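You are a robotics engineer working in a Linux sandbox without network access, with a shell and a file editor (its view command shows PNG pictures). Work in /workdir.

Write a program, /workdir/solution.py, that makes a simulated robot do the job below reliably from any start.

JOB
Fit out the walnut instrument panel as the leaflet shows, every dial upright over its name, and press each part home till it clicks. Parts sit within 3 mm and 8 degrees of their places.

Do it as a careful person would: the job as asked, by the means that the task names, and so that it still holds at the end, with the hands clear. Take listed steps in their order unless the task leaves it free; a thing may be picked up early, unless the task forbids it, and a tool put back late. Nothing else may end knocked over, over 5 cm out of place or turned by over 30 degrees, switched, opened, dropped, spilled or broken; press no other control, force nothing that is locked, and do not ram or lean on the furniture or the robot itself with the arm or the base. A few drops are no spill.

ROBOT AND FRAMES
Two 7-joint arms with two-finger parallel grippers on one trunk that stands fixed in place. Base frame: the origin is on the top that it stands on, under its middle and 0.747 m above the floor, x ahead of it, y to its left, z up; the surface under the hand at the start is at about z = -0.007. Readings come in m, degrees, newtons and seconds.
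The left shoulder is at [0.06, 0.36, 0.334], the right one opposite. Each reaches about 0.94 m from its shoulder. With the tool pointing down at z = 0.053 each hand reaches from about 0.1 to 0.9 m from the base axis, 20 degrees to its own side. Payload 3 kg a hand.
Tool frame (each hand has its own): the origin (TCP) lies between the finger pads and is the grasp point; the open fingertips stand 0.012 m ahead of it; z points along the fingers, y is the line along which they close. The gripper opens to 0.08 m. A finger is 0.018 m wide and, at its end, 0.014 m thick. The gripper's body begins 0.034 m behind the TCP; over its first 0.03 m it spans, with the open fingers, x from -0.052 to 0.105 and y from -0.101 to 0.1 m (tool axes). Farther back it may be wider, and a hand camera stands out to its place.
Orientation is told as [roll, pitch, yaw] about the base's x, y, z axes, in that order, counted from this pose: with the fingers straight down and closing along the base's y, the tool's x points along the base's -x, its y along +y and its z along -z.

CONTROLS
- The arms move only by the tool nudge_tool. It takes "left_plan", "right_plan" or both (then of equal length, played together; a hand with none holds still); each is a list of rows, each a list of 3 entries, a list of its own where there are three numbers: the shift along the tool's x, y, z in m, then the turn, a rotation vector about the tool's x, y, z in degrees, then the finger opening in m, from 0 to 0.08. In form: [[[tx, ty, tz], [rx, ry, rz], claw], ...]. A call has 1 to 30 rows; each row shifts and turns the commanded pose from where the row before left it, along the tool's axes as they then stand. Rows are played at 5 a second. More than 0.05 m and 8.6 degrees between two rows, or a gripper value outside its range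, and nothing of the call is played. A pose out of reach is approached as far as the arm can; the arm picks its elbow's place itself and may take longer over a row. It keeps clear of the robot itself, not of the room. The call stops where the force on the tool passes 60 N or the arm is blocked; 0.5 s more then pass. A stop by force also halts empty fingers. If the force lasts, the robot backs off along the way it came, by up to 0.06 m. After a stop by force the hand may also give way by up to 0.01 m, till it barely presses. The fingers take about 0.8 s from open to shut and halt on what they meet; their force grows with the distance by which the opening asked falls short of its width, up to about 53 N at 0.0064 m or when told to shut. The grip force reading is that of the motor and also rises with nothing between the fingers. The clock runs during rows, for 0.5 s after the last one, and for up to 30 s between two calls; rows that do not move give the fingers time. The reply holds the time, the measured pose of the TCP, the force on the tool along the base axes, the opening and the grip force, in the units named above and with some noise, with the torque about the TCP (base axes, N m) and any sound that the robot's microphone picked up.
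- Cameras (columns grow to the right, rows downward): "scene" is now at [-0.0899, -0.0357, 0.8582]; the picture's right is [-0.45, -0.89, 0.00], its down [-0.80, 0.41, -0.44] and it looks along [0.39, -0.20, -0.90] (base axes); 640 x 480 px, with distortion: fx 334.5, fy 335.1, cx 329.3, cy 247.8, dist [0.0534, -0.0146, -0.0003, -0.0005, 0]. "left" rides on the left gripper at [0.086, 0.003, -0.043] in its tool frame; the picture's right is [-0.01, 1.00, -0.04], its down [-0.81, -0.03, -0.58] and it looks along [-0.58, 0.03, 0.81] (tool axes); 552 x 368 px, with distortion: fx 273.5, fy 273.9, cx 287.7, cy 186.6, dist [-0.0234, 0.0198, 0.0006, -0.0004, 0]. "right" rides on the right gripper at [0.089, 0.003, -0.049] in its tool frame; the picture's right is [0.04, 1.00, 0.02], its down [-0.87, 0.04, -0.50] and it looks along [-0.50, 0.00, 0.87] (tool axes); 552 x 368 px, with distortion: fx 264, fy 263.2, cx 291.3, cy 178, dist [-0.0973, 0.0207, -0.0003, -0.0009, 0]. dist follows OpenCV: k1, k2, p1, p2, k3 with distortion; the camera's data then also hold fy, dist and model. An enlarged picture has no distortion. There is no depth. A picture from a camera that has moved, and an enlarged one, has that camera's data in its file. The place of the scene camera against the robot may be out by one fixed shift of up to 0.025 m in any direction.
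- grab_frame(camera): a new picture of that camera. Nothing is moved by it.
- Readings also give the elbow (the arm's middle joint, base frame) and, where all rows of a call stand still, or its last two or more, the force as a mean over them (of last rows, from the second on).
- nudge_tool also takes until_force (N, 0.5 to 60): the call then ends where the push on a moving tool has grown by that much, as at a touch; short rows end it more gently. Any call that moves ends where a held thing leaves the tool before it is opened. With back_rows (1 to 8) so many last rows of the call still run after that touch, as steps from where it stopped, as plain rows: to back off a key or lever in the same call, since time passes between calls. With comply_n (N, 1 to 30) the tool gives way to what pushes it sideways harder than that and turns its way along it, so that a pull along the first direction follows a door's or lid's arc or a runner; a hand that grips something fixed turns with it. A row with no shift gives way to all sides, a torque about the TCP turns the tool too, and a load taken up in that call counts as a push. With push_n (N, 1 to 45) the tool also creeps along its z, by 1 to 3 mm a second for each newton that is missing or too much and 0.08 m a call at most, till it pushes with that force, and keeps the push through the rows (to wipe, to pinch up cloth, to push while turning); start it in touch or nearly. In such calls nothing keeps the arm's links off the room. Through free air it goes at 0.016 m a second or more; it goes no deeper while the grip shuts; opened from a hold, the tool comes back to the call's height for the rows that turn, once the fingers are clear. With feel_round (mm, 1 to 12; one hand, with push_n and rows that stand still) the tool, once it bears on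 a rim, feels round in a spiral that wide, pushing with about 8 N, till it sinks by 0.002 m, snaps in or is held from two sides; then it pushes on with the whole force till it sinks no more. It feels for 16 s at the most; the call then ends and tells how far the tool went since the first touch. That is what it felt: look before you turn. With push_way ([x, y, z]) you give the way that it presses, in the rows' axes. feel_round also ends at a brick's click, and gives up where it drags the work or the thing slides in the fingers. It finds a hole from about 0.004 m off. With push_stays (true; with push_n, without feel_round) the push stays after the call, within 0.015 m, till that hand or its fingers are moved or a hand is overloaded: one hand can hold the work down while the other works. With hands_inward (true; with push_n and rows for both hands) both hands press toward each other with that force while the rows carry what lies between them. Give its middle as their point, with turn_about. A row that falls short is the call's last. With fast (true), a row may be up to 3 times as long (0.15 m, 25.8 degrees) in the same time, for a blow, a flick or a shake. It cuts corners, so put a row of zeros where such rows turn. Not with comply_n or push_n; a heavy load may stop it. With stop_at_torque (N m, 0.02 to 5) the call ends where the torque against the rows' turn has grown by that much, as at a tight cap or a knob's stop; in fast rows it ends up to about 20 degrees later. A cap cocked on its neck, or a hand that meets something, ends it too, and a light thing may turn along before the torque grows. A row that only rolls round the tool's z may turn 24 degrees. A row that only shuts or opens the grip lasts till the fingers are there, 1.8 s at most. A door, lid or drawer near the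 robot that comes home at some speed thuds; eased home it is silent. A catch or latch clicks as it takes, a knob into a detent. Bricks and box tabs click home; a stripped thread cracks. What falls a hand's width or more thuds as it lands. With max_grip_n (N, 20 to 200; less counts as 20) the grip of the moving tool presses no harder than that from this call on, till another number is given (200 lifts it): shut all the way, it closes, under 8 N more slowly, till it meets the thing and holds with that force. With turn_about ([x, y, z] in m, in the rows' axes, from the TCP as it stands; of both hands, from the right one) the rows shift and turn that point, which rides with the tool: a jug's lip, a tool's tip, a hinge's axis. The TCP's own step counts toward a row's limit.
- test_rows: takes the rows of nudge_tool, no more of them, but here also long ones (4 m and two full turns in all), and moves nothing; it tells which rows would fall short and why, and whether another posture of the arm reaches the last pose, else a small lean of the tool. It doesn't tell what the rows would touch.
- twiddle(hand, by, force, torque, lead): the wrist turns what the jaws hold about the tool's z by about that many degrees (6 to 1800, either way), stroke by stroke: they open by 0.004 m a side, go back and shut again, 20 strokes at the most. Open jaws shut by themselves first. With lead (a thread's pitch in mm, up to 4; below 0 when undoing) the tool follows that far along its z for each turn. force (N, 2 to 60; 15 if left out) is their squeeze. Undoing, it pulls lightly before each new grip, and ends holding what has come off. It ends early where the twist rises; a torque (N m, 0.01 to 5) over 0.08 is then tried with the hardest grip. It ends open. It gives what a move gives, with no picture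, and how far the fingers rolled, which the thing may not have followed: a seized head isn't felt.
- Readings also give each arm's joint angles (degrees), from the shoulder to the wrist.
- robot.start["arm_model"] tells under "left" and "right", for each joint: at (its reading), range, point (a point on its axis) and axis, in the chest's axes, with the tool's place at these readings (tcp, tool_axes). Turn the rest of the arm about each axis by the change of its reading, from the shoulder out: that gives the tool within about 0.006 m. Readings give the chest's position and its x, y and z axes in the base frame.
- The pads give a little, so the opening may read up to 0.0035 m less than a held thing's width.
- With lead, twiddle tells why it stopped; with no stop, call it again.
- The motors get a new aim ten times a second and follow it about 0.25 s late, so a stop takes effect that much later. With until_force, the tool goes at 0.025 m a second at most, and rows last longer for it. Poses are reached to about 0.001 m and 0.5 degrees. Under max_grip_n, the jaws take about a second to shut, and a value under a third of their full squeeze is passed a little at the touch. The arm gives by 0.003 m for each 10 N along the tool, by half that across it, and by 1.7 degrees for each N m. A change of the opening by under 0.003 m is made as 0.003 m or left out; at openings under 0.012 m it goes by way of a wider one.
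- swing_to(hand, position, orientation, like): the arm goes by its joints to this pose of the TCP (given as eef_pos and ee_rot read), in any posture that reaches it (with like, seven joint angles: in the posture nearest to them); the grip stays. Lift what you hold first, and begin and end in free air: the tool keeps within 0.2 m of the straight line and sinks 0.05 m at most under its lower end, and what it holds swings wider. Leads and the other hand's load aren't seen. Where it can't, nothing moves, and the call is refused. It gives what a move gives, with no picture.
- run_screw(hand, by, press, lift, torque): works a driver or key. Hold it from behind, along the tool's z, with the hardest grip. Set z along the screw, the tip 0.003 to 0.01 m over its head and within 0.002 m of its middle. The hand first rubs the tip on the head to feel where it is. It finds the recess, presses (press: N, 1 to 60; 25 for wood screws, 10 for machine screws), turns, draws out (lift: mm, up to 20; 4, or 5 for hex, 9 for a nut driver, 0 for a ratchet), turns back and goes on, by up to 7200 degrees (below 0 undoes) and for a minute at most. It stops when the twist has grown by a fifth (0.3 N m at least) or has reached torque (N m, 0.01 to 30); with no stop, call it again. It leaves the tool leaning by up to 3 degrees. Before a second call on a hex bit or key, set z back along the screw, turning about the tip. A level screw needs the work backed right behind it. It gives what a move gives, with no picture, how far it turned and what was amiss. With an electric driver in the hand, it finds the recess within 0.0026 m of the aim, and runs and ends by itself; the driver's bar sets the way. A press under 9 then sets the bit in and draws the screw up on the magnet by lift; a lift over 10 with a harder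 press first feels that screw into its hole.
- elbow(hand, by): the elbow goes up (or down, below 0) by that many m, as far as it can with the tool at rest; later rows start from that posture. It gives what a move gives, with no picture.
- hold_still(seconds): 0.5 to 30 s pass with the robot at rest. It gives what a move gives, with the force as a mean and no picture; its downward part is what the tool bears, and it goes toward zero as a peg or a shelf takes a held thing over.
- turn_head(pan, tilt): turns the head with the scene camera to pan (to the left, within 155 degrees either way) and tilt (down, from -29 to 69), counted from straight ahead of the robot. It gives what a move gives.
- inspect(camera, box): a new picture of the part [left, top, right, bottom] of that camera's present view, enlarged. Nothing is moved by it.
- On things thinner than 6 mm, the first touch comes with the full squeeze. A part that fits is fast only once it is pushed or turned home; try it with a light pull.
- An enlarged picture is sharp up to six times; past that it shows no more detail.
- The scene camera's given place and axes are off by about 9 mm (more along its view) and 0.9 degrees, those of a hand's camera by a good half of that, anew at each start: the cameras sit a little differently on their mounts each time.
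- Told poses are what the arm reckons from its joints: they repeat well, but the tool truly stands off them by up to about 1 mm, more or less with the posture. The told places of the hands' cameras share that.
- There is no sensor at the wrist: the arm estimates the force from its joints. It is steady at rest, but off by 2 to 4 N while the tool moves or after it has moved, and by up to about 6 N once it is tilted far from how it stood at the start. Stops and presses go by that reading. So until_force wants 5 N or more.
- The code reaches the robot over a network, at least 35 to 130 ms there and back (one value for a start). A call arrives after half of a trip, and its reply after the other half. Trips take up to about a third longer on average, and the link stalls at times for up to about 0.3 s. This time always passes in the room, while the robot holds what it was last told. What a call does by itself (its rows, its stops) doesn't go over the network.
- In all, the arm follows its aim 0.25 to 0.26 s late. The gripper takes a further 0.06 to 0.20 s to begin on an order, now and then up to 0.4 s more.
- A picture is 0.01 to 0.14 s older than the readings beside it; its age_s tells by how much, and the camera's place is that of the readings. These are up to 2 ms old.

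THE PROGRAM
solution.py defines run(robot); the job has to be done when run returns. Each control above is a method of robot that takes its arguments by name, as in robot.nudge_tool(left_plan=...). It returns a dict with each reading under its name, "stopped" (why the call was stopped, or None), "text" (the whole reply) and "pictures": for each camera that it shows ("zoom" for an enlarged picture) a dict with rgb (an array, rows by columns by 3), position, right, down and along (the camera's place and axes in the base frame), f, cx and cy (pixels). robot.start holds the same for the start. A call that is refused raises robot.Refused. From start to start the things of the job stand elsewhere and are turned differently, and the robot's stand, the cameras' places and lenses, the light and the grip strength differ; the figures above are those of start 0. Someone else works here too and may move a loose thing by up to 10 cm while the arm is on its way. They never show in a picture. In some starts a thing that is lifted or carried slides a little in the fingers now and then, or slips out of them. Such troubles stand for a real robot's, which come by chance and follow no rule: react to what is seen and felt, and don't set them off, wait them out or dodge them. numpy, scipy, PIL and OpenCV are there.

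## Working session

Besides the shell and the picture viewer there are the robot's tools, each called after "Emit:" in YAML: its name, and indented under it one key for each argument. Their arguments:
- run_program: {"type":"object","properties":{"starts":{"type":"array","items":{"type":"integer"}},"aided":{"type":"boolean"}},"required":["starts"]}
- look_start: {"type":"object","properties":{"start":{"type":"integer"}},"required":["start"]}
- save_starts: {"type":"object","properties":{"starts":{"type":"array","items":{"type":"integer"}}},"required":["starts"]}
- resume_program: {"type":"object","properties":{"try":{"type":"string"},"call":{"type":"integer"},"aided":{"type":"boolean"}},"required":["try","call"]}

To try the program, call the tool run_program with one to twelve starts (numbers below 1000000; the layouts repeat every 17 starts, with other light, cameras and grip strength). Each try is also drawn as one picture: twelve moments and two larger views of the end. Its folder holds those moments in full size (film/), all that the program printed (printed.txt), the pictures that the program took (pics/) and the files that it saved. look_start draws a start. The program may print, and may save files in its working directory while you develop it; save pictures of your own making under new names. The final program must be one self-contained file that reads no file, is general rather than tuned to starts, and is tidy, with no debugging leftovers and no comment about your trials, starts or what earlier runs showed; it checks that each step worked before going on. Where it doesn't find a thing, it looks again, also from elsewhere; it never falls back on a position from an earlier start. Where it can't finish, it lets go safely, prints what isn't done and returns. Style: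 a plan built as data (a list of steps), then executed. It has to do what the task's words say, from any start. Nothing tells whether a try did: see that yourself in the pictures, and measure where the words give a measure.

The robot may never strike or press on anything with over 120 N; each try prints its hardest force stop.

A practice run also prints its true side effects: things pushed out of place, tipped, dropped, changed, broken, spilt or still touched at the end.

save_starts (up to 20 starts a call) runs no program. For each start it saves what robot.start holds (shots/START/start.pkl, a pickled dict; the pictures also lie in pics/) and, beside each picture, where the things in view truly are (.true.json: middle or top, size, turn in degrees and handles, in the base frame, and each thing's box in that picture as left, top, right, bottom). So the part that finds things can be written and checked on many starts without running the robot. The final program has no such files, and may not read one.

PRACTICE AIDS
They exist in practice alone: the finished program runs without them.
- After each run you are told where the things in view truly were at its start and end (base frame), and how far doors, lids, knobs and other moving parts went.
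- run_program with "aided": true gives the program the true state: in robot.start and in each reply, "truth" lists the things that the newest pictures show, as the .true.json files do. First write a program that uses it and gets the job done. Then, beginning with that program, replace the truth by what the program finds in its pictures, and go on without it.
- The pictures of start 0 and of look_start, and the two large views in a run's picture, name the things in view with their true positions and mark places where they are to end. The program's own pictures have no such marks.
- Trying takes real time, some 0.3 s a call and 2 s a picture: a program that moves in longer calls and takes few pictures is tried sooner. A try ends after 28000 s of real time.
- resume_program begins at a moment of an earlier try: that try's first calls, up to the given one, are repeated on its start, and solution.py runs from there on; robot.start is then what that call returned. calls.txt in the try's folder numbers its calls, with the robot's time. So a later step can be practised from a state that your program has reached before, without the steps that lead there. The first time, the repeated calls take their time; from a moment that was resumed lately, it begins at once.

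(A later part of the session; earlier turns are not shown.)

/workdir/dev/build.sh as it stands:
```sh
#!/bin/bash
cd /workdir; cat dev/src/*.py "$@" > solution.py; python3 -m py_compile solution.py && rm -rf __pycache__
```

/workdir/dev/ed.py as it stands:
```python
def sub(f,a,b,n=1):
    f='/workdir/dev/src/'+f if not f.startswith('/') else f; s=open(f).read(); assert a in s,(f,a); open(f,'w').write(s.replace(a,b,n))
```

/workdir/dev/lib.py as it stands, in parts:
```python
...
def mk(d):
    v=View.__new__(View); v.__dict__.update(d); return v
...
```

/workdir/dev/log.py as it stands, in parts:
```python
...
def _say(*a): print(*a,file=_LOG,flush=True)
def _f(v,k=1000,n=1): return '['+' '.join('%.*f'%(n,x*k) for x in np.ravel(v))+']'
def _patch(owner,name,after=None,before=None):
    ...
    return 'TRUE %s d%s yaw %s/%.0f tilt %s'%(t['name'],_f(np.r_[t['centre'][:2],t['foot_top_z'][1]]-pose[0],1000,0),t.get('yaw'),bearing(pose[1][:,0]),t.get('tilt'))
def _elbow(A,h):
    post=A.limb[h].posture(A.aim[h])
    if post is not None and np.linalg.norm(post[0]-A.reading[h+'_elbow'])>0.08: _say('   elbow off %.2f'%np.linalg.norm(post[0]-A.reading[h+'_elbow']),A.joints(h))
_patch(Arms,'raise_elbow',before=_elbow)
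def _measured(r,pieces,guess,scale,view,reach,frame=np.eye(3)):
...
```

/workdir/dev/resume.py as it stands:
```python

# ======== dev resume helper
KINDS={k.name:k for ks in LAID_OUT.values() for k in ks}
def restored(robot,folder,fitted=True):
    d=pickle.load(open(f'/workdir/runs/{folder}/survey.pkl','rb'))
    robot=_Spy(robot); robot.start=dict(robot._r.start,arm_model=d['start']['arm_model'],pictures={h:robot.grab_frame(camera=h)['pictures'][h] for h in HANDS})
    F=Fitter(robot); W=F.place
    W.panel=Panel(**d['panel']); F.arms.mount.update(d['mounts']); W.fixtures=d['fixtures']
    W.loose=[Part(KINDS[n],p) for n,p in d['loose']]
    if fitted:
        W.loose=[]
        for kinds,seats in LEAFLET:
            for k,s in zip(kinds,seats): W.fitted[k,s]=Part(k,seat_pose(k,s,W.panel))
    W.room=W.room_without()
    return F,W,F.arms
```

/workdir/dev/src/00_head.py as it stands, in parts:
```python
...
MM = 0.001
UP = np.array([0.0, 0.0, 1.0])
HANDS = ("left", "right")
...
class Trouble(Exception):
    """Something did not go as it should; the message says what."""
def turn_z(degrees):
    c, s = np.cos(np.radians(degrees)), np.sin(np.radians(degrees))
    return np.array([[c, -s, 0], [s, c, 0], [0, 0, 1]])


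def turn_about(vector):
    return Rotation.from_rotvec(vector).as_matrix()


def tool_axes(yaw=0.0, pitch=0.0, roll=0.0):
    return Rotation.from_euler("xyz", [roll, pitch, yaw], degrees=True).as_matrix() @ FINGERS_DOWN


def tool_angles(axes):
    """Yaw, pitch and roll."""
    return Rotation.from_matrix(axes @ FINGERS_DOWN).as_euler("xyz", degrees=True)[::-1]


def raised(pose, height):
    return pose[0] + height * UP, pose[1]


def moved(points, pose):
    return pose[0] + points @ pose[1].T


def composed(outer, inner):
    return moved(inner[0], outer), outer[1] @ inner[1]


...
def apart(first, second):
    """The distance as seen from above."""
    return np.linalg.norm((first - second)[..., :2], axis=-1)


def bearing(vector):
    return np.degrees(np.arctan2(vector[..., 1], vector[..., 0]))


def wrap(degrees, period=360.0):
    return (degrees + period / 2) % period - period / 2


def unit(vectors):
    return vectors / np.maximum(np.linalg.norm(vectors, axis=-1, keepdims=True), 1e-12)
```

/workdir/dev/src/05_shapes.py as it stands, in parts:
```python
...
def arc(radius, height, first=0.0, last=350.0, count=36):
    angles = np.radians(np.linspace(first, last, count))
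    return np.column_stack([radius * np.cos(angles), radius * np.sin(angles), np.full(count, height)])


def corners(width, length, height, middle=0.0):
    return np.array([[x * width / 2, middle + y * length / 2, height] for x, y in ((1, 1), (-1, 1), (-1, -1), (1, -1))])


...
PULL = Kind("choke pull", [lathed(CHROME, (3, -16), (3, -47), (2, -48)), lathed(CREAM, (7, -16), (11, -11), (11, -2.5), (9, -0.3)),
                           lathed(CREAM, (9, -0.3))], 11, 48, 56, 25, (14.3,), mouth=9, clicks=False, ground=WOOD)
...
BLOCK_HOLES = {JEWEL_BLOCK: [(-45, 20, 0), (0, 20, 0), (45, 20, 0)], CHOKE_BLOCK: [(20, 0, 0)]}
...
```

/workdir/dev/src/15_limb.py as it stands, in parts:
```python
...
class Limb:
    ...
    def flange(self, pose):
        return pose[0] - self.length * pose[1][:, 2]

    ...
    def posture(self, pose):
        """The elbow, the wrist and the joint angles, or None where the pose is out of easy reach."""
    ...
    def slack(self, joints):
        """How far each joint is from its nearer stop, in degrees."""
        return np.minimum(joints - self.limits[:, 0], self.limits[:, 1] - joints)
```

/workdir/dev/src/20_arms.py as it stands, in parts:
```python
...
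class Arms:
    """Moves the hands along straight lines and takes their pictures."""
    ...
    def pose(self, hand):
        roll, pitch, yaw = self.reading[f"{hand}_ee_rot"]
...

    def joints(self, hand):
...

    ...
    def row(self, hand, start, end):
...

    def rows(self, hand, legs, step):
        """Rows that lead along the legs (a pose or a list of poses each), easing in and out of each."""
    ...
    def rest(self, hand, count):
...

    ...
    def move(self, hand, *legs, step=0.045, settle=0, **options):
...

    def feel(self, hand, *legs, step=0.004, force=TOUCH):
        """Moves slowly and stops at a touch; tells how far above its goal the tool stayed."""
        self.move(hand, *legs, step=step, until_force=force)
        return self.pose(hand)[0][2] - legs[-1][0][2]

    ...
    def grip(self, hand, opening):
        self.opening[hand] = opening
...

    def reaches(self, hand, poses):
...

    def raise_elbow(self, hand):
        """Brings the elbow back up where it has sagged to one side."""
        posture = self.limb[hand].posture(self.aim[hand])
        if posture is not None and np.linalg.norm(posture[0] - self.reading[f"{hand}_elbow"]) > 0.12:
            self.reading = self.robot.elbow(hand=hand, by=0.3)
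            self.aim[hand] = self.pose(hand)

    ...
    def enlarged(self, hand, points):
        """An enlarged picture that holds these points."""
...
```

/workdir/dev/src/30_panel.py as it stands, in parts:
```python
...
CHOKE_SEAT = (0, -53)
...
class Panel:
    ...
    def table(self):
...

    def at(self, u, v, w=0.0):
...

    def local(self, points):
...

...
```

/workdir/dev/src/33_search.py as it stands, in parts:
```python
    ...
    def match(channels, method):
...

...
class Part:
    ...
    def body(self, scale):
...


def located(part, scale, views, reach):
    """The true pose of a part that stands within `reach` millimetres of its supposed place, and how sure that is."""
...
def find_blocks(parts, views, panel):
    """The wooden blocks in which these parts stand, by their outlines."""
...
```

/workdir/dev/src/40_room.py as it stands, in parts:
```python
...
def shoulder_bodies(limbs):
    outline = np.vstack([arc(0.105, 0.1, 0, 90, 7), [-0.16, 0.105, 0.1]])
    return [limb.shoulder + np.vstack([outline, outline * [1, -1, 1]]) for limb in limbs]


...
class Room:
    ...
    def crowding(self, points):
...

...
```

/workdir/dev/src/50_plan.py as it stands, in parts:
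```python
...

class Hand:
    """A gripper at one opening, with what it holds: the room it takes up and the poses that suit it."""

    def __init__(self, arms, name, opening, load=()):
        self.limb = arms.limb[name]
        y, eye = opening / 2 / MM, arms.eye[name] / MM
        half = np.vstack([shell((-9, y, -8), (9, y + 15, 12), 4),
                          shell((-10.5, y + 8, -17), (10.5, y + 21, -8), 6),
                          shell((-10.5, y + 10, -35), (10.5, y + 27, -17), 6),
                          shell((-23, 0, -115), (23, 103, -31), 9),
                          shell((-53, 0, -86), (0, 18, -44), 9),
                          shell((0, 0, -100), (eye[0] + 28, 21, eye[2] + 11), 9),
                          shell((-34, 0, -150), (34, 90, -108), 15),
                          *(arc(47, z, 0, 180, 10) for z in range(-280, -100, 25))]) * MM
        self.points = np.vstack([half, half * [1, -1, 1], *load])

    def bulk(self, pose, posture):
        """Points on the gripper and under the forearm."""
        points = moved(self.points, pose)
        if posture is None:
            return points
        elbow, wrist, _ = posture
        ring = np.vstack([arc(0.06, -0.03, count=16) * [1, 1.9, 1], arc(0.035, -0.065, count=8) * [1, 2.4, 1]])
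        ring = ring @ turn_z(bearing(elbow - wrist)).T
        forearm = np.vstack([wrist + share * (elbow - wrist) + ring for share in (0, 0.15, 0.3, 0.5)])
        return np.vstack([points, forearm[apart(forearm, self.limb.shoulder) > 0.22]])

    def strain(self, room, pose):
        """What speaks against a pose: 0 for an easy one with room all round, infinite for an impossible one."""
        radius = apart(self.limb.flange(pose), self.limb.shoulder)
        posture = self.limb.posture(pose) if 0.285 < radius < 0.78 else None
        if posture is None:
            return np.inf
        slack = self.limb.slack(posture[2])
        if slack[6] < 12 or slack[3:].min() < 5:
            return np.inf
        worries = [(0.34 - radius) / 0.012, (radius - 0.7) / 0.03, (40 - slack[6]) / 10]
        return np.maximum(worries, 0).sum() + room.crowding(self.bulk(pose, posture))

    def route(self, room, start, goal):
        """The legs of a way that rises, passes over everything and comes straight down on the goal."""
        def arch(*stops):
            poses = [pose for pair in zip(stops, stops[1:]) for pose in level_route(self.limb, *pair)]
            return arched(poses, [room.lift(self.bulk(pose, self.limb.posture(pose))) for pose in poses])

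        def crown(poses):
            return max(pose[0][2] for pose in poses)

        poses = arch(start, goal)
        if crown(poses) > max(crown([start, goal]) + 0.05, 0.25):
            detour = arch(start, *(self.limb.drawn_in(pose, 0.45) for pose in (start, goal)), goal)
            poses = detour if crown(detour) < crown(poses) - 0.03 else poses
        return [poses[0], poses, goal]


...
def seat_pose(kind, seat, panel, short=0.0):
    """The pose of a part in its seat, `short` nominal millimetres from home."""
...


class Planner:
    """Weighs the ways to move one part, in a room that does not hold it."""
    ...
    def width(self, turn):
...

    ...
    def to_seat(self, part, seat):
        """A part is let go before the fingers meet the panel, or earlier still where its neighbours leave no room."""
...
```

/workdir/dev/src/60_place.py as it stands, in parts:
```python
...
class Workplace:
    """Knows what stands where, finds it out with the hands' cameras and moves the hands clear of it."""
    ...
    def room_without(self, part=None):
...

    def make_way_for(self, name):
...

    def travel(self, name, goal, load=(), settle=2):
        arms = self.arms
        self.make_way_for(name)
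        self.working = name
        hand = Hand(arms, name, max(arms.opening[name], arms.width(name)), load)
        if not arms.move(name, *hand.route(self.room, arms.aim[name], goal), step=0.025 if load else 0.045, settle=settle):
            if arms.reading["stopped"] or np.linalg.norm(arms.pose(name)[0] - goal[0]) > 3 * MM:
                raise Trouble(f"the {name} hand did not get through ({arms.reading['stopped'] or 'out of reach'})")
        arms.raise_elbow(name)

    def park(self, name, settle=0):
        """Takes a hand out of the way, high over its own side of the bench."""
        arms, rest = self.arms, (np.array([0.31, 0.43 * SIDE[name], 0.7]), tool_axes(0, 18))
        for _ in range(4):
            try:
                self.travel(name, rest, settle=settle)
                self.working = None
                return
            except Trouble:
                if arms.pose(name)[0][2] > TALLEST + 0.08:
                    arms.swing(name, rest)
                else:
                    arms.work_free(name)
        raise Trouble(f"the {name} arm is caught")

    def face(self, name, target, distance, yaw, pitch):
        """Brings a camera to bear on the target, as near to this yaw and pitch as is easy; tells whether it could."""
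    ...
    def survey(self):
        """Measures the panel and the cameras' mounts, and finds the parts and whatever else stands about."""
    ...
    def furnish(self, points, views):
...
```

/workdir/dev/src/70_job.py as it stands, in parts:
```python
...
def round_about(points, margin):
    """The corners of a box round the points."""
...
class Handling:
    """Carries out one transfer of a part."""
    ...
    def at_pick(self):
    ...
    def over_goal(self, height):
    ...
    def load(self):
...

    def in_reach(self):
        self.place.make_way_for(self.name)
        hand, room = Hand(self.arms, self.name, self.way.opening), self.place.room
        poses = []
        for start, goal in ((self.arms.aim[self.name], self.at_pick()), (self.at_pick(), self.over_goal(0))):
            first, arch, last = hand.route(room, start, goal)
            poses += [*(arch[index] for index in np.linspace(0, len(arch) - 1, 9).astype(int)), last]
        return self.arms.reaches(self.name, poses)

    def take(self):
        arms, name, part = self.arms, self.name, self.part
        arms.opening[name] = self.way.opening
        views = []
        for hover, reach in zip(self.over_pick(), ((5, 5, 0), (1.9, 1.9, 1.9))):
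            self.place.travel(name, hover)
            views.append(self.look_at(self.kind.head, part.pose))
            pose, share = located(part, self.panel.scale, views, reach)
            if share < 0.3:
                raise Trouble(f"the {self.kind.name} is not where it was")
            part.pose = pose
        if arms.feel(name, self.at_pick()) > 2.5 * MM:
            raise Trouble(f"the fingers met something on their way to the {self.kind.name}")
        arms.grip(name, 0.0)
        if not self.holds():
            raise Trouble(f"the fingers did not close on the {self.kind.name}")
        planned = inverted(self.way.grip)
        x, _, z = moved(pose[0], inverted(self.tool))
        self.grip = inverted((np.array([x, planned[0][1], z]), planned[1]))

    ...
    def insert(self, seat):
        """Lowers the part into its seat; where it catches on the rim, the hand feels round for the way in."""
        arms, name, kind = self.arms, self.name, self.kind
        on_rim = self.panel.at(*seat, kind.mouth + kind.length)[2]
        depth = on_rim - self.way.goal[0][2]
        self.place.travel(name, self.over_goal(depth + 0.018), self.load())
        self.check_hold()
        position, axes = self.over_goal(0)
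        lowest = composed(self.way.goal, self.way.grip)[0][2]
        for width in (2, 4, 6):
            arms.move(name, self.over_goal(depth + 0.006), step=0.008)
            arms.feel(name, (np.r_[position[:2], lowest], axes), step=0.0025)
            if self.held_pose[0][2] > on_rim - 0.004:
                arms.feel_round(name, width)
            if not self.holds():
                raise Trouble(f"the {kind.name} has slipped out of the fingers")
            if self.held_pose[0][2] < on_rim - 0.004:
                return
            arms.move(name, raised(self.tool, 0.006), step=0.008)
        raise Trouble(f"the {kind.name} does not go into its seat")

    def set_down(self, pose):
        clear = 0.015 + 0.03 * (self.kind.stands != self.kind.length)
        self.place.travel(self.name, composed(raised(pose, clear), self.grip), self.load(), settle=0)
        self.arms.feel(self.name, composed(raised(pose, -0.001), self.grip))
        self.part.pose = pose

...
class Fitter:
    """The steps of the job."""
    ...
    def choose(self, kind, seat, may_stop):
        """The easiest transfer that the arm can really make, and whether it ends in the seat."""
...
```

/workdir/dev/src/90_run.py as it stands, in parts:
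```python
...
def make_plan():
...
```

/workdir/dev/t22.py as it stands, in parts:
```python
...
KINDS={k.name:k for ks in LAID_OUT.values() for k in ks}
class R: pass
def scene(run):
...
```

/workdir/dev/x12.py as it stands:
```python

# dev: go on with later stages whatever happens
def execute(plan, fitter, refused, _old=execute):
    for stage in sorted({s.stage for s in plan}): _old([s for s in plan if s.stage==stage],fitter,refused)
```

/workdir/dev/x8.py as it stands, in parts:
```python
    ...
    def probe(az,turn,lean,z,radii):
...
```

View /workdir/v/a.png

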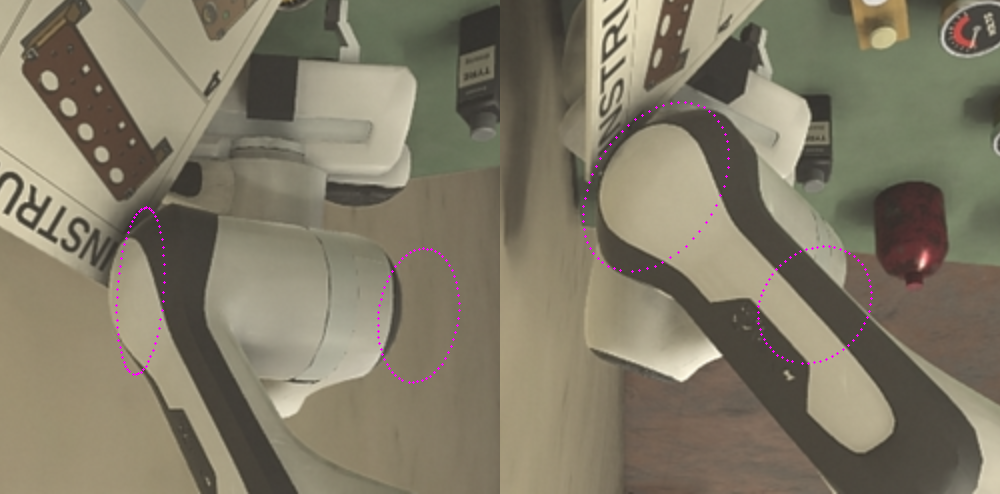

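```bash
cd /workdir && cat > /tmp/e.py <<'E'
exec(open('dev/ed.py').read())
s=open('dev/src/50_plan.py').read()
a=s.index('    def bulk('); b=s.index('    def strain(')
s=s[:a]+'''    def bulk(self, pose, posture, swivels=(-7, 7)):
        """Points on the gripper and on the forearm, which may stand turned about the tool by these angles."""
        points = moved(self.points, pose)
        if posture is None:
            return points
        (elbow, wrist, _), flange, along = posture, self.limb.flange(pose), pose[1][:, 2]
        outward = unit(flange - wrist)
        housing = wrist - flange + WRIST @ [along, outward, np.cross(along, outward) * np.sign(self.limb.shoulder[1])]
        housing = flange + np.vstack(housing @ turn_about(np.outer(np.radians(swivels), along)))
        forearm = np.vstack([housing + share * (elbow - wrist) for share in (0, 0.2, 0.45)])
        return np.vstack([points, forearm[apart(forearm, self.limb.shoulder) > 0.22]])

    def lift(self, room, pose):
        """How far to raise a pose to pass there, however the elbow has sagged."""
        return room.lift(self.bulk(pose, self.limb.posture(pose), (-45, -22, 0, 22, 45)))

'''+s[b:]
s=s.replace('[room.lift(self.bulk(pose, self.limb.posture(pose))) for pose in poses]','[self.lift(room, pose) for pose in poses]')
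s=s.replace('''class Hand:''','''WRIST = np.vstack([arc(radius, side, 0, 342, 20) for radius, side in ((46, -50), (48, 0), (48, 50), (48, 100), (27, 127))]) * MM


class Hand:''')
open('dev/src/50_plan.py','w').write(s)
sub('20_arms.py','''    def raise_elbow(self, hand):
        """Brings the elbow back up where it has sagged to one side."""''','''    def raise_elbow(self, hand, tolerance):
        """Brings the elbow back up where it has sagged to one side."""''')
sub('20_arms.py','_elbow"]) > 0.12:','_elbow"]) > tolerance:')
s=open('dev/src/60_place.py').read()
a=s.index('        if not arms.move(name, *hand.route'); b=s.index('    def park(')
s=s[:a]+'''        legs = hand.route(self.room, arms.aim[name], goal)
        tight = hand.lift(self.room, goal) > self.room.lift(moved(hand.points, goal)) or hand.lift(self.room, goal) > 0.1
        for stretch in (legs[:2], legs[2:]) if tight else (legs,):
            end = stretch[-1][-1] if isinstance(stretch[-1], list) else goal
            if not arms.move(name, *stretch, step=0.025 if load else 0.045, settle=settle):
                if arms.reading["stopped"] or np.linalg.norm(arms.pose(name)[0] - end[0]) > 3 * MM:
                    raise Trouble(f"the {name} hand did not get through ({arms.reading['stopped'] or 'out of reach'})")
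            arms.raise_elbow(name, 0.025 if tight else 0.1)

'''+s[b:]
open('dev/src/60_place.py','w').write(s)
sub('/workdir/dev/log.py',"def _elbow(A,h):","def _elbow(A,h,t):")
sub('/workdir/dev/log.py',"_elbow'])>0.08","_elbow'])>t")
sub('/workdir/dev/log.py',"_patch(Arms,'raise_elbow',before=_elbow)","_patch(Arms,'raise_elbow',lambda r,A,h,t:_elbow(A,h,t),_elbow)")
E
python3 /tmp/e.py
cat > dev/t24.py <<'E'
# offline planner check on the surveys of real runs
import sys; _a=sys.argv[1:]; sys.argv=['']
exec(open('/workdir/dev/t22.py').read())
def tag(g):
    y,p,r=tool_angles(g.grip[1]); sk=wrap(g.spin,g.part.kind.symmetry or 15)
    return '%s%d%s%s:%.1f'%(g.hand[0].upper(),round(p),'r%d'%round(r) if abs(r)>1 else '','s%d'%sk if sk else '',g.cost)
def old(L):
    d=survey(L);P=d['panel']; r=R(); r.start=d['start']; A=Arms(r); W=Workplace(A); W.panel=P
    KN=dict(KINDS,**{k.name:k for k in BLOCK_HOLES})
    for n,p in load(f'v/parts{L}.pkl'):
        if 'block' in n: W.blocks[KN[n]]=Part(KN[n],p)
        else: W.loose.append(Part(KN[n],p))
    W.furnish(load(f'v/pts{L}.pkl'),d['wide']['left']+d['wide']['right']); return d,A,W
Handling.in_reach=lambda s:True
for run in _a:
    d,A,W=scene(run) if '_' in run else old(int(run)); F=Fitter(A.robot); F.arms,F.place=A,W; out=[]; t0=time.time()
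    for st in make_plan()[1:]:
        kind,seat=st.arguments
        try:
            H,direct=F.choose(kind,seat,True); part=H.part
            if H.way.cost>5 or not direct: out.append('%s %s%s'%(kind.name.split()[-1],'' if direct else 'relay ',tag(H.way)))
        except Trouble:
            part=[p for p in W.loose if p.kind is kind][0]; out.append('NONE!! %s %s'%(kind.name,part.pose[0].round(3)))
        W.loose.remove(part); W.fitted[kind,seat]=Part(kind,seat_pose(kind,seat,W.panel))
    print(run,'%.0fs'%(time.time()-t0),'; '.join(out),flush=True)
E
(python3 dev/t24.py 0 1 2 3 4 5 6 7 8 032_start18 032_start20 > /tmp/o1 & python3 dev/t24.py 9 10 11 12 13 14 15 16 032_start23 032_start25 032_start26 > /tmp/o2; wait; cat /tmp/o1 /tmp/o2)
```

```text
0 56s rocker relay R0:1.4; rocker relay R8:3.6; rocker relay R60:10.5
1 29s rocker relay R0:1.8; rocker relay R8:4.8; knob relay R0:6.7
2 61s gauge relay L23:2.0; NONE!! oil gauge [0.203 0.362 0.042]; clock relay L45r-9:9.1; rocker relay R-15:4.5
3 61s rocker relay R0s12:1.7; rocker relay R0:0.7; rocker relay R0:4.2; rocker relay R-22:11.2; knob relay R0:4.1
4 68s gauge relay L52:8.2; gauge relay L8:2.4; clock L35:5.0; NONE!! green jewel [ 0.195 -0.293  0.044]; rocker relay R0:2.7
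5 20s rocker relay R0s-12:3.8; knob relay R-22:6.3
6 53s gauge L45:5.3; clock L45:5.0; rocker relay R0:1.6
7 33s clock relay R60:7.2; rocker relay R8s-12:3.3; ferrule L45:5.6
8 24s jewel R30:5.9; rocker relay R-15:2.6; rocker R45:7.2
032_start18 26s rocker relay R0:1.5; rocker relay R16:5.5; knob relay R-8:6.0
032_start20 60s rocker relay R0:1.0; rocker relay R0:0.7; rocker relay R0:4.2; rocker relay R-22:9.6; knob relay R0:4.2
9 37s rocker relay R-8s12:2.3; rocker relay R0s24:3.2
10 25s jewel R45:6.7; rocker relay R-15s24:6.1; knob relay R0:5.4Traceback (most recent call last):
  File "/workdir/dev/t24.py", line 20, in <module>
    H,direct=F.choose(kind,seat,True); part=H.part
             ~~~~~~~~^^^^^^^^^^^^^^^^
  File "/workdir/dev/src/70_job.py", line 217, in choose
    raise Trouble(f"no hand can bring the {kind.name} to its seat")
Trouble: no hand can bring the black rocker to its seat

During handling of the above exception, another exception occurred:

Traceback (most recent call last):
  File "/workdir/dev/t24.py", line 23, in <module>
    part=[p for p in W.loose if p.kind is kind][0]; out.append('NONE!! %s %s'%(kind.name,part.pose[0].round(3)))
         ~~~~~~~~~~~~~~~~~~~~~~~~~~~~~~~~~~~~~~^^^
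IndexError: list index out of range
```

```bash
cd /workdir && cat > dev/x11.py <<'E'

import re
def run(robot):
    F,W,A=restored(robot,'024_start4',False)
    A.opening['left']=0.03; W.working='left'
    A.grip('left',0.03)
    W.park('left')
    S=A.limb['right'].shoulder*[1,1,0]; out=[]
    W.travel('left',(S+[0.25,0.2,0.3],tool_axes(-100,0)))
    for b,z,lean,yaw in itertools.product((10,35,65),(0.03,0.16),(0,30,-15),range(-240,61,20)):
        if z>0.1 and lean==-15: continue
        e=turn_z(b)[:,0]; ax=tool_axes(yaw,lean)
        first=(S+0.27*e+z*UP,ax)
        poses=[(A.aim['left'][0],tool_axes((yaw-100)/2,0)),first,(S+0.02*e+z*UP,ax)]
        t=robot.test_rows(left_plan=[A.row('left',*q) for q in zip([A.aim['left'],*poses],poses)])
        out.append((b,z,lean,yaw,[str(v) for k,v in t.items() if 'short' in k]))
    pickle.dump((out,S,A.joints('right')),open('probe.pkl','wb'))
E
dev/build.sh dev/log.py dev/resume.py dev/x11.py
```

```text
(no output)
```

Emit:
resume_program:
  try: "024_start4"
  call: 261

```text
start 4: the program ran to its end; ended at 484 s after 252 calls; force stops 0; side effects: none; picture: runs/036_start4/film.png
truly, at the start (base frame, m): cream choke pull middle [0.442, 0.53, 0.034], turned -100.0 degrees; oil gauge middle [0.365, 0.443, 0.025], turned -130.0 degrees; dash clock middle [0.28, 0.432, 0.03], turned -91.0 degrees; water gauge middle [0.273, 0.571, 0.023], turned -89.0 degrees; volt gauge middle [0.534, 0.385, 0.027], turned -86.0 degrees; green warning jewel middle [0.237, -0.243, 0.026], turned 77.0 degrees; red warning jewel middle [0.236, -0.194, 0.026], turned 7.0 degrees; blue warning jewel middle [0.194, -0.244, 0.026], turned -149.0 degrees; yellow warning jewel middle [0.239, -0.292, 0.026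], turned -17.0 degrees; orange warning jewel middle [0.193, -0.195, 0.026], turned -143.0 degrees; green warning jewel middle [0.195, -0.293, 0.026], turned -115.0 degrees; black dash rocker middle [0.336, -0.245, 0.017], turned 64.0 degrees; red dash rocker middle [0.339, -0.176, 0.017], turned 71.0 degrees; black dash rocker middle [0.314, -0.323, 0.017], turned -136.0 degrees; black dash rocker middle [0.432, -0.164, 0.017], turned -96.0 degrees; chrome choke ferrule middle [0.454, 0.571, 0.038], turned -2.0 degrees
truly, at the end (base frame, m): fuel gauge middle [0.344, 0.3, 0.064], turned -93.0 degrees; oil gauge middle [0.34, 0.218, 0.06], turned -93.0 degrees; dash clock middle [0.337, 0.136, 0.056], turned -93.0 degrees; water gauge middle [0.333, 0.054, 0.062], turned -93.0 degrees; volt gauge middle [0.329, -0.029, 0.058], turned -91.0 degrees; green warning jewel middle [0.288, 0.344, 0.072], turned 32.0 degrees; red warning jewel middle [0.284, 0.262, 0.072], turned 52.0 degrees; blue warning jewel middle [0.28, 0.179, 0.072], turned -164.0 degrees; yellow warning jewel middle [0.276, 0.097, 0.072], turned 13.0 degrees; orange warning jewel middle [0.273, 0.015, 0.072], turned -98.0 degrees; green warning jewel middle [0.195, -0.292, 0.026], turned -114.0 degrees; black dash rocker middle [0.336, -0.245, 0.017], turned 64.0 degrees; red dash rocker middle [0.339, -0.176, 0.017], turned 71.0 degrees; black dash rocker middle [0.314, -0.323, 0.017], turned -136.0 degrees; black dash rocker middle [0.432, -0.164, 0.017], turned -96.0 degrees; fluted dash knob middle [0.436, -0.247, 0.009], turned -76.0 degrees
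```

```bash
cd /workdir && cat > dev/t25.py <<'E'
import sys,re; sys.argv=['']
exec(open('/workdir/dev/t22.py').read())
d,A,W=scene('024_start4'); out,S,q=load('runs/036_start4/probe.pkl'); print(q); H=Hand(A,'left',0.03); rows={}
for b,z,lean,yaw,t in out:
    m=re.match(r"row 3 \(row 3: (.*?); short by (\S+) m",t[0]) if t else None
    if not m or 'body' not in m[1] and 'other' not in m[1]: s='-'
    else:
        r=0.02+float(m[2]); P=moved(H.points,(S+r*turn_z(b)[:,0]+z*UP,tool_axes(yaw,lean)))
        s='%d/%d%s'%(r*1000,apart(P,S).min()*1000,'o' if 'other' in m[1] else '')
    rows.setdefault((b,z,lean),[]).append(s.rjust(8))
print(' '*16,''.join('%8d'%y for y in range(-240,61,20)))
for k,v in rows.items(): print(str(k).ljust(16),''.join(v))
E
python3 dev/t25.py
```

```text
[ 35.4 -29.  -25.7  82.6 -12.6 140.9   5.9]
                     -240    -220    -200    -180    -160    -140    -120    -100     -80     -60     -40     -20       0      20      40      60
(10, 0.03, 0)      199/96  179/93 156/101 156/101 158/103  154/99  179/93  200/97 206/102  199/96  172/87  194/91  212/91  212/91  190/87204/117o
(10, 0.03, 30)     212/96  224/91  218/73  222/46 234/57o 239/91o262/127o       -       -       -       -  160/81  163/78  163/78  158/78  153/94
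(10, 0.03, -15)    190/91  157/88 145/101 143/101 143/101  143/99  164/94  192/93 205/102  209/95  192/78  204/88  225/84  224/83224/106o 259/144
(10, 0.16, 0)     173/69o 176/90o169/113o 150/95o 133/78o 133/78o 132/52o 160/57o 174/70o 181/77o 175/90o 150/55o 175/54o 181/60o 173/72o209/122o
(10, 0.16, 30)    178/64o 186/54o 192/54o 228/52o 243/66o256/106o       -       -       -       -       -  122/45 125/39o 136/50o 136/58o 136/83o
(35, 0.03, 0)     206/102  205/99  187/96  162/99 159/103 157/103 158/102  169/91  197/97 209/105  205/99  184/93  187/93  213/93  215/95  200/90
(35, 0.03, 30)    203/100 211/100  223/94  223/87  220/49  223/44  211/57  214/77  222/99 206/102  191/93  158/90  158/83  164/78  165/81  162/80
(35, 0.03, -15)   206/102  197/95  170/91 145/102 146/103 144/103 146/102  155/95  188/93 204/100 213/102  200/86  192/88  225/86  227/86 244/115
(35, 0.16, 0)     166/63o 165/60o 153/64o 141/81o 122/66o 117/63o 123/67o  131/58 154/55o 166/63o 165/60o 152/63o 128/52o 159/40o 169/50o 188/78o
(35, 0.16, 30)    160/58o 174/65o 175/46o 206/70o 224/53o 225/47o 215/60o 201/65o 175/55o 167/64o 157/60o 132/71o  125/54  117/30 114/30o  123/41
(65, 0.03, 0)      188/97  205/99 206/102  199/99  179/99 158/102 158/104 159/103  155/92  185/94  204/98 209/105  197/97  167/89  200/90  215/95
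(65, 0.03, 30)     159/90  191/94 206/102  215/92  227/91  217/62  223/45  220/49  204/68  221/92 217/106  200/98  179/92  149/87  162/80  165/81
(65, 0.03, -15)    209/94  210/99 204/100  189/94  155/95 146/102 144/103 146/103 145/102  170/91  197/95 209/105  210/94  191/78  213/86       -
(65, 0.16, 0)     149/60o 162/57o 164/61o 156/57o 131/58o 128/72o 128/74o 128/72o 128/70o 138/51o 162/57o 164/61o 156/57o 131/58o 146/43o 166/47o
(65, 0.16, 30)     133/72 149/53o 166/63o 192/72o 230/94o 256/98o 251/72o 222/51o 185/49o 166/38o 174/65o 160/58o 135/56o  131/72  123/41  114/30
```

```bash
cd /workdir
cat > /tmp/e.py <<'E'
exec(open('dev/ed.py').read())
sub('40_room.py','''    outline = np.vstack([arc(0.105, 0.1, 0, 90, 7), [-0.16, 0.105, 0.1]])''','''    outline = np.vstack([arc(0.074, 0.1, 0, 60, 5), [0, 0.1, 0.1], [-0.16, 0.1, 0.1]])''')
sub('50_plan.py','''        worries = [(0.34 - radius) / 0.012, (radius - 0.7) / 0.03, (40 - slack[6]) / 10]
        return np.maximum(worries, 0).sum() + room.crowding(self.bulk(pose, posture))''','''        bulk = self.bulk(pose, posture)
        worries = [(0.34 - radius) / 0.012, (radius - 0.7) / 0.03, (40 - slack[6]) / 10, (20 - slack[4:6].min()) / 5]
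        worries += [(0.11 - apart(bulk[bulk[:, 2] < 0.125], base).min(initial=1)) / 0.004
                    for base in self.bases if apart(pose[0], base) < 0.24]
        return np.maximum(worries, 0).sum() + room.crowding(bulk)''')
sub('50_plan.py','''        self.limb = arms.limb[name]
''','''        self.limb, self.bases = arms.limb[name], [limb.shoulder for limb in arms.limb.values()]
''')
s=open('dev/src/70_job.py').read()
a=s.index('    def in_reach('); b=s.index('    def take(')
s=s[:a]+'''    def in_reach(self):
        """Whether the robot itself finds the way open, even with the grasp a little nearer to its body."""
        self.place.make_way_for(self.name)
        hand, room = Hand(self.arms, self.name, self.way.opening), self.place.room
        position, axes = self.at_pick()
        base = min(hand.bases, key=lambda base: apart(base, position))
        grasp, poses = (position + 3 * MM * unit((base - position) * [1, 1, 0]), axes), []
        for start, goal in ((self.arms.aim[self.name], grasp), (grasp, self.over_goal(0))):
            first, arch, last = hand.route(room, start, goal)
            poses += [*(arch[index] for index in np.linspace(0, len(arch) - 1, 9).astype(int)), last]
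        return self.arms.reaches(self.name, poses)

'''+s[b:]
open('dev/src/70_job.py','w').write(s)
sub('/workdir/dev/t24.py',"        kind,seat=st.arguments\n","        kind,seat=st.arguments\n        if not any(p.kind is kind for p in W.loose): out.append('MISSING '+kind.name); continue\n")
E
python3 /tmp/e.py
(python3 dev/t24.py 2 4 7 032_start26 032_start23 032_start25 > /tmp/o1 & python3 dev/t24.py 11 12 13 14 15 16  > /tmp/o2; wait; cat /tmp/o1 /tmp/o2)
```

```text
2 50s gauge relay L23:2.0; gauge relay R45:9.8; rocker relay R-15:4.5
4 75s gauge relay L52:8.2; gauge relay L8:2.4; clock L35:5.0; rocker relay R0:2.7
7 43s clock relay R45:4.8; rocker relay R8s-12:3.3; ferrule R30:5.3
032_start26 18s rocker relay R0s24:3.2
032_start23 53s gauge L45:5.3; clock L40:5.5; rocker relay R0:1.6
032_start25 25s jewel R30:5.9; rocker relay R-22:2.9; rocker R45:7.7
11 25s rocker relay R0s12:2.0; rocker relay R0:1.3; MISSING black rocker; MISSING black rocker; NONE!! choke pull [ 0.61  -0.032  0.051]; NONE!! knob [ 0.54  -0.522  0.014]
12 35s rocker relay R-22:4.0
13 31s rocker relay R-8:3.4; rocker relay R45r9s24:12.6; knob relay R0:4.3
14 29s rocker relay R16s-24:3.5; rocker relay R60:6.9
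15 42s jewel R30:5.7; rocker relay R0s12:3.3; rocker relay R23:2.8; rocker R40:5.3; knob relay R52:8.3
16 36s rocker relay R8:3.0; rocker relay R0s12:2.0; rocker relay R-22s-12:7.8; knob R40:7.3
```

```bash
cd /workdir && grep -n -i "furnished\|TROUBLE\|test_rows\|looked" runs/032_start26/log.txt | cut -c1-200; python3 - <<'E'
import sys; sys.argv=['']
exec(open('/workdir/dev/t22.py').read())
d,A,W=scene('032_start26')
print([(p.kind.name,p.pose[0].round(3)) for p in W.loose if 'choke' in p.kind.name],W.panel)
near=[mk(v) for v in d['views']]
W.blocks=find_blocks([p for p in W.loose if 'choke' in p.kind.name],[v for v in near if v.hand=='left' and not v.distortion.any()],W.panel); print([(b.pose[0],bearing(b.pose[1][:,0])) for b in W.blocks.values()])
for p in W.loose:
    if 'choke' in p.kind.name:
        print([(w.hand,tool_angles(w.grip[1]).round(),round(w.cost,1),w.spin) for w in Planner(A,W.room_without(p),W.panel,p.kind).to_seat(p,CHOKE_SEAT)])
E
python3 dev/t22.py 032_start26 left 647 461 60 0 8
```

```text
30:furnished 35109 0
40:furnished 35109 19
465:!! TROUBLE no hand can bring the choke ferrule to its seat
466:!! TROUBLE no hand can bring the choke ferrule to its seat
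467:!! TROUBLE no hand can bring the choke ferrule to its seat
468:!! TROUBLE no hand can bring the choke pull to its seat
469:!! TROUBLE no hand can bring the choke pull to its seat
470:!! TROUBLE no hand can bring the choke pull to its seat
[('choke ferrule', array([0.655, 0.504, 0.049])), ('choke pull', array([0.647, 0.462, 0.057]))] Panel(origin=array([0.3375, 0.1857, 0.0722]), yaw=np.float64(-94.86737055448174), scale=np.float64(1.0658174874583275))
[(array([0.6513, 0.4825, 0.0396]), np.float64(-102.00000000000003))]
[('left', array([ 0., 23.,  0.]), np.float64(2.7), np.int64(0)), ('left', array([ 0., 16.,  0.]), np.float64(2.7), np.int64(0))]
[('left', array([  0., -15.,   0.]), np.float64(3.8), np.int64(330))]
```

View /workdir/v/a.png

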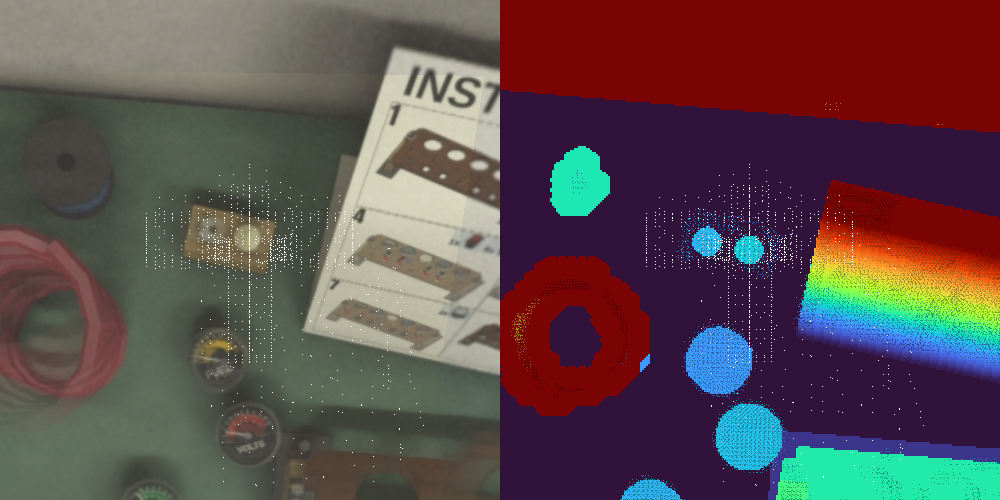

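```bash
cd /workdir
cat > /tmp/e.py <<'E'
exec(open('dev/ed.py').read())
sub('20_arms.py','def feel(self, hand, *legs, step=0.004,','def feel(self, hand, *legs, step=0.003,')
sub('70_job.py','(np.r_[position[:2], lowest], axes), step=0.0025)','(np.r_[position[:2], lowest], axes), step=0.002)')
sub('70_job.py','composed(raised(pose, -0.001), self.grip))','composed(raised(pose, -0.001), self.grip), step=0.002)')
sub('70_job.py','''            pose, share = located(part, self.panel.scale, views, reach)
            if share < 0.3:
                raise Trouble(f"the {self.kind.name} is not where it was")
            part.pose = pose
''','''            if located(part, self.panel.scale, views[-1:], (5, 5, 0))[1] < 0.25:
                raise Trouble(f"the {self.kind.name} is not where it was")
            part.pose = pose = located(part, self.panel.scale, views, reach)[0]
''')
s=open('dev/src/60_place.py').read()
a=s.index('    def travel('); b=s.index('    def park(')
s=s[:a]+'''    def travel(self, name, goal, load=(), settle=2):
        """Brings a hand to a pose from above. Beside tall things, the elbow is set right before it comes down."""
        arms = self.arms
        self.make_way_for(name)
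        self.working = name
        hand = Hand(arms, name, max(arms.opening[name], arms.width(name)), load)
        lift = hand.lift(self.room, goal)
        tight = lift > min(self.room.lift(moved(hand.points, goal)), 0.1)
        stops = [raised(goal, lift), goal] if tight and apart(arms.aim[name][0], goal[0]) > 0.01 else [goal]
        for stop, tries_left in itertools.product(stops, (1, 0)):
            if tries_left or not arrived:
                arrived = arms.move(name, *hand.route(self.room, arms.aim[name], stop), step=0.025 if load else 0.045, settle=settle)
                arrived |= np.linalg.norm(arms.pose(name)[0] - stop[0]) < 3 * MM
                if arms.reading["stopped"] or not (arrived or tries_left):
                    raise Trouble(f"the {name} hand did not get through ({arms.reading['stopped'] or 'out of reach'})")
                arms.raise_elbow(name, 0.025 if tight or not arrived else 0.1)

'''+s[b:]
s=s.replace('''        for stop, tries_left in itertools.product(stops, (1, 0)):
            if tries_left or not arrived:
                arrived = arms.move(name, *hand.route(self.room, arms.aim[name], stop), step=0.025 if load else 0.045, settle=settle)
                arrived |= np.linalg.norm(arms.pose(name)[0] - stop[0]) < 3 * MM
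                if arms.reading["stopped"] or not (arrived or tries_left):
                    raise Trouble(f"the {name} hand did not get through ({arms.reading['stopped'] or 'out of reach'})")
                arms.raise_elbow(name, 0.025 if tight or not arrived else 0.1)
''','''        for stop in stops:
            if not (arrives(stop) or arrives(stop)):
                raise Trouble(f"the {name} hand cannot reach that far")
''').replace('''        """Brings a hand to a pose from above. Beside tall things, the elbow is set right before it comes down."""
''','''        """Brings a hand to a pose from above. Beside tall things, the elbow is set right before it comes down."""
        def arrives(pose):
            there = arms.move(name, *hand.route(self.room, arms.aim[name], pose), step=0.025 if load else 0.045, settle=settle)
            if arms.reading["stopped"]:
                raise Trouble(f"the {name} hand was {arms.reading['stopped']}")
            there = there or np.linalg.norm(arms.pose(name)[0] - pose[0]) < 3 * MM
            arms.raise_elbow(name, 0.1 if there and not tight else 0.025)
            return there

''')
open('dev/src/60_place.py','w').write(s)
sub('50_plan.py','''        poses = arch(start, goal)
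''','''        if apart(start[0], goal[0]) < 0.01 and np.allclose(start[1], goal[1], atol=0.1):
            return [(np.r_[goal[0][:2], max(start[0][2], goal[0][2])], goal[1]), goal]
        poses = arch(start, goal)
''')
sub('70_job.py','''            first, arch, last = hand.route(room, start, goal)
            poses += [*(arch[index] for index in np.linspace(0, len(arch) - 1, 9).astype(int)), last]''','''            _, arch, last = hand.route(room, start, goal)
            poses += [*(arch[index] for index in np.linspace(0, len(arch) - 1, 9).astype(int)), last]''')
sub('50_plan.py','return [(np.r_[goal[0][:2], max(start[0][2], goal[0][2])], goal[1]), goal]','return [start, [raised(goal, crown([start, goal]) - goal[0][2])], goal]')
E
python3 /tmp/e.py
cat > dev/sab.py <<'E'

# ======== dev saboteur: lets the held part go in mid carry
_SAB=dict(when=lambda H: False,armed=False); _srng=np.random.default_rng(int(_time.time()))
_patch(Handling,'take',lambda r,H: _SAB.update(armed=_SAB['when'](H)))
_old_play=Arms.play
def _sab_play(A,h,rows,goal=None,**o):
    if _SAB['armed'] and len(rows)>6:
        _SAB['armed']=False; k=int(_srng.integers(3,min(len(rows),_SAB.get('late',16))))
        w=min(A.width(h)+0.02,0.08); rows=(rows+A.rest(h,3))[:k+3]
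        _old_play(A,h,rows[:k]+[[a,b,w] for a,b,c in rows[k:]]); _old_play(A,h,A.rest(h,6)); _say('   note: DROPPED at row',k)
        A.reading=dict(A.reading,stopped='the held thing left the tool'); return False
    return _old_play(A,h,rows,goal,**o)
Arms.play=_sab_play
def _things():
    T=_CTX.get('truth')
    if isinstance(T,dict): T=T.get('things') or sum([v.get('things',[]) if isinstance(v,dict) else v for v in T.values() if isinstance(v,(list,dict))],[])
    return [t for t in T or [] if isinstance(t,dict) and 'foot_top_z' in t and max(t['size'])<0.1]
def _named(kind,t):
    return all(w in t['name'] for w in kind.name.replace('volts','volt').split())
E
cat > dev/x13.py <<'E'

# data run: drop parts, photograph them where they truly lie
_D=open('fallen.pkl','wb'); _GONE=[]
_SAB['when']=lambda H: _srng.random()<(0.35 if H.kind.symmetry==360 else 0.6 if 'jewel' in H.kind.name else 0.85); _SAB['late']=24
_old_look=Workplace.look_round
class _Next(Exception): pass
def _look(W,spot):
    A=W.arms; P=W.panel; kind=_CTX['fitting']
    if np.linalg.norm(A.pose(W.working)[0]-spot)>1e-6: return _old_look(W,spot)
    _CTX.pop('kind',0)
    name=min(HANDS,key=lambda n:abs(apart(spot,A.limb[n].shoulder)-0.35)); u,v,_=P.local(spot); far=[];T=[]
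    for du,dv,_ in corners(110,110,0):
        if W.face(name,P.at(u+du,v+dv)*[1,1,0]+0.54*UP,0,P.yaw+90,22):
            far.append(A.enlarged(name,P.at(*(corners(300,300,-40)+[u+du,v+dv,0]).T)).__dict__); T+=_things()
    known=[p.pose[0] for p in [*W.loose,*W.fitted.values()]]+_GONE
    T=[t for t in T if _named(kind,t) and all(apart(np.array(t['centre']),k)>0.008 for k in known)]
    near=[]
    if T:
        c=np.array(T[-1]['centre']); _GONE.append(c); W.fixtures.append(c+arc(kind.length*0.65*MM+0.005,kind.length*0.6*MM)); W.room=W.room_without()
        name=min(HANDS,key=lambda n:abs(apart(c,A.limb[n].shoulder)-0.5))
        for turn,pitch in ((-60,-8),(0,22),(0,48),(60,-8)):
            if W.face(name,c,0.22,bearing(c-A.limb[name].shoulder)+turn,pitch):
                near.append(A.enlarged(name,round_about(c[None],kind.length*0.5*MM+0.02)).__dict__)
                T+=[t for t in _things() if _named(kind,t) and apart(np.array(t['centre']),c)<0.02]
    _say('   note: fell from',_f(spot,1000,0),{k:T[-1].get(k) for k in ('centre','tilt','yaw')} if T else 'UNSEEN')
    pickle.dump(dict(kind=kind.name,spot=spot,far=far,near=near,truth=T,loose=[(p.kind.name,p.pose) for p in W.loose],fitted=[(k.name,s) for k,s in W.fitted],blocks=[(k.name,p.pose) for k,p in W.blocks.items()]),_D); _D.flush()
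    raise _Next
Workplace.look_round=_look
_old_fit=Fitter.fit
def _fit(F,kind,seat):
    _CTX['fitting']=kind
    if kind is PULL: _SAB['when']=lambda H:True
    try: _old_fit(F,kind,seat)
    except _Next: pass
Fitter.fit=_fit
E
dev/build.sh dev/log.py dev/x12.py dev/sab.py dev/x13.py
```

```text
(no output)
```

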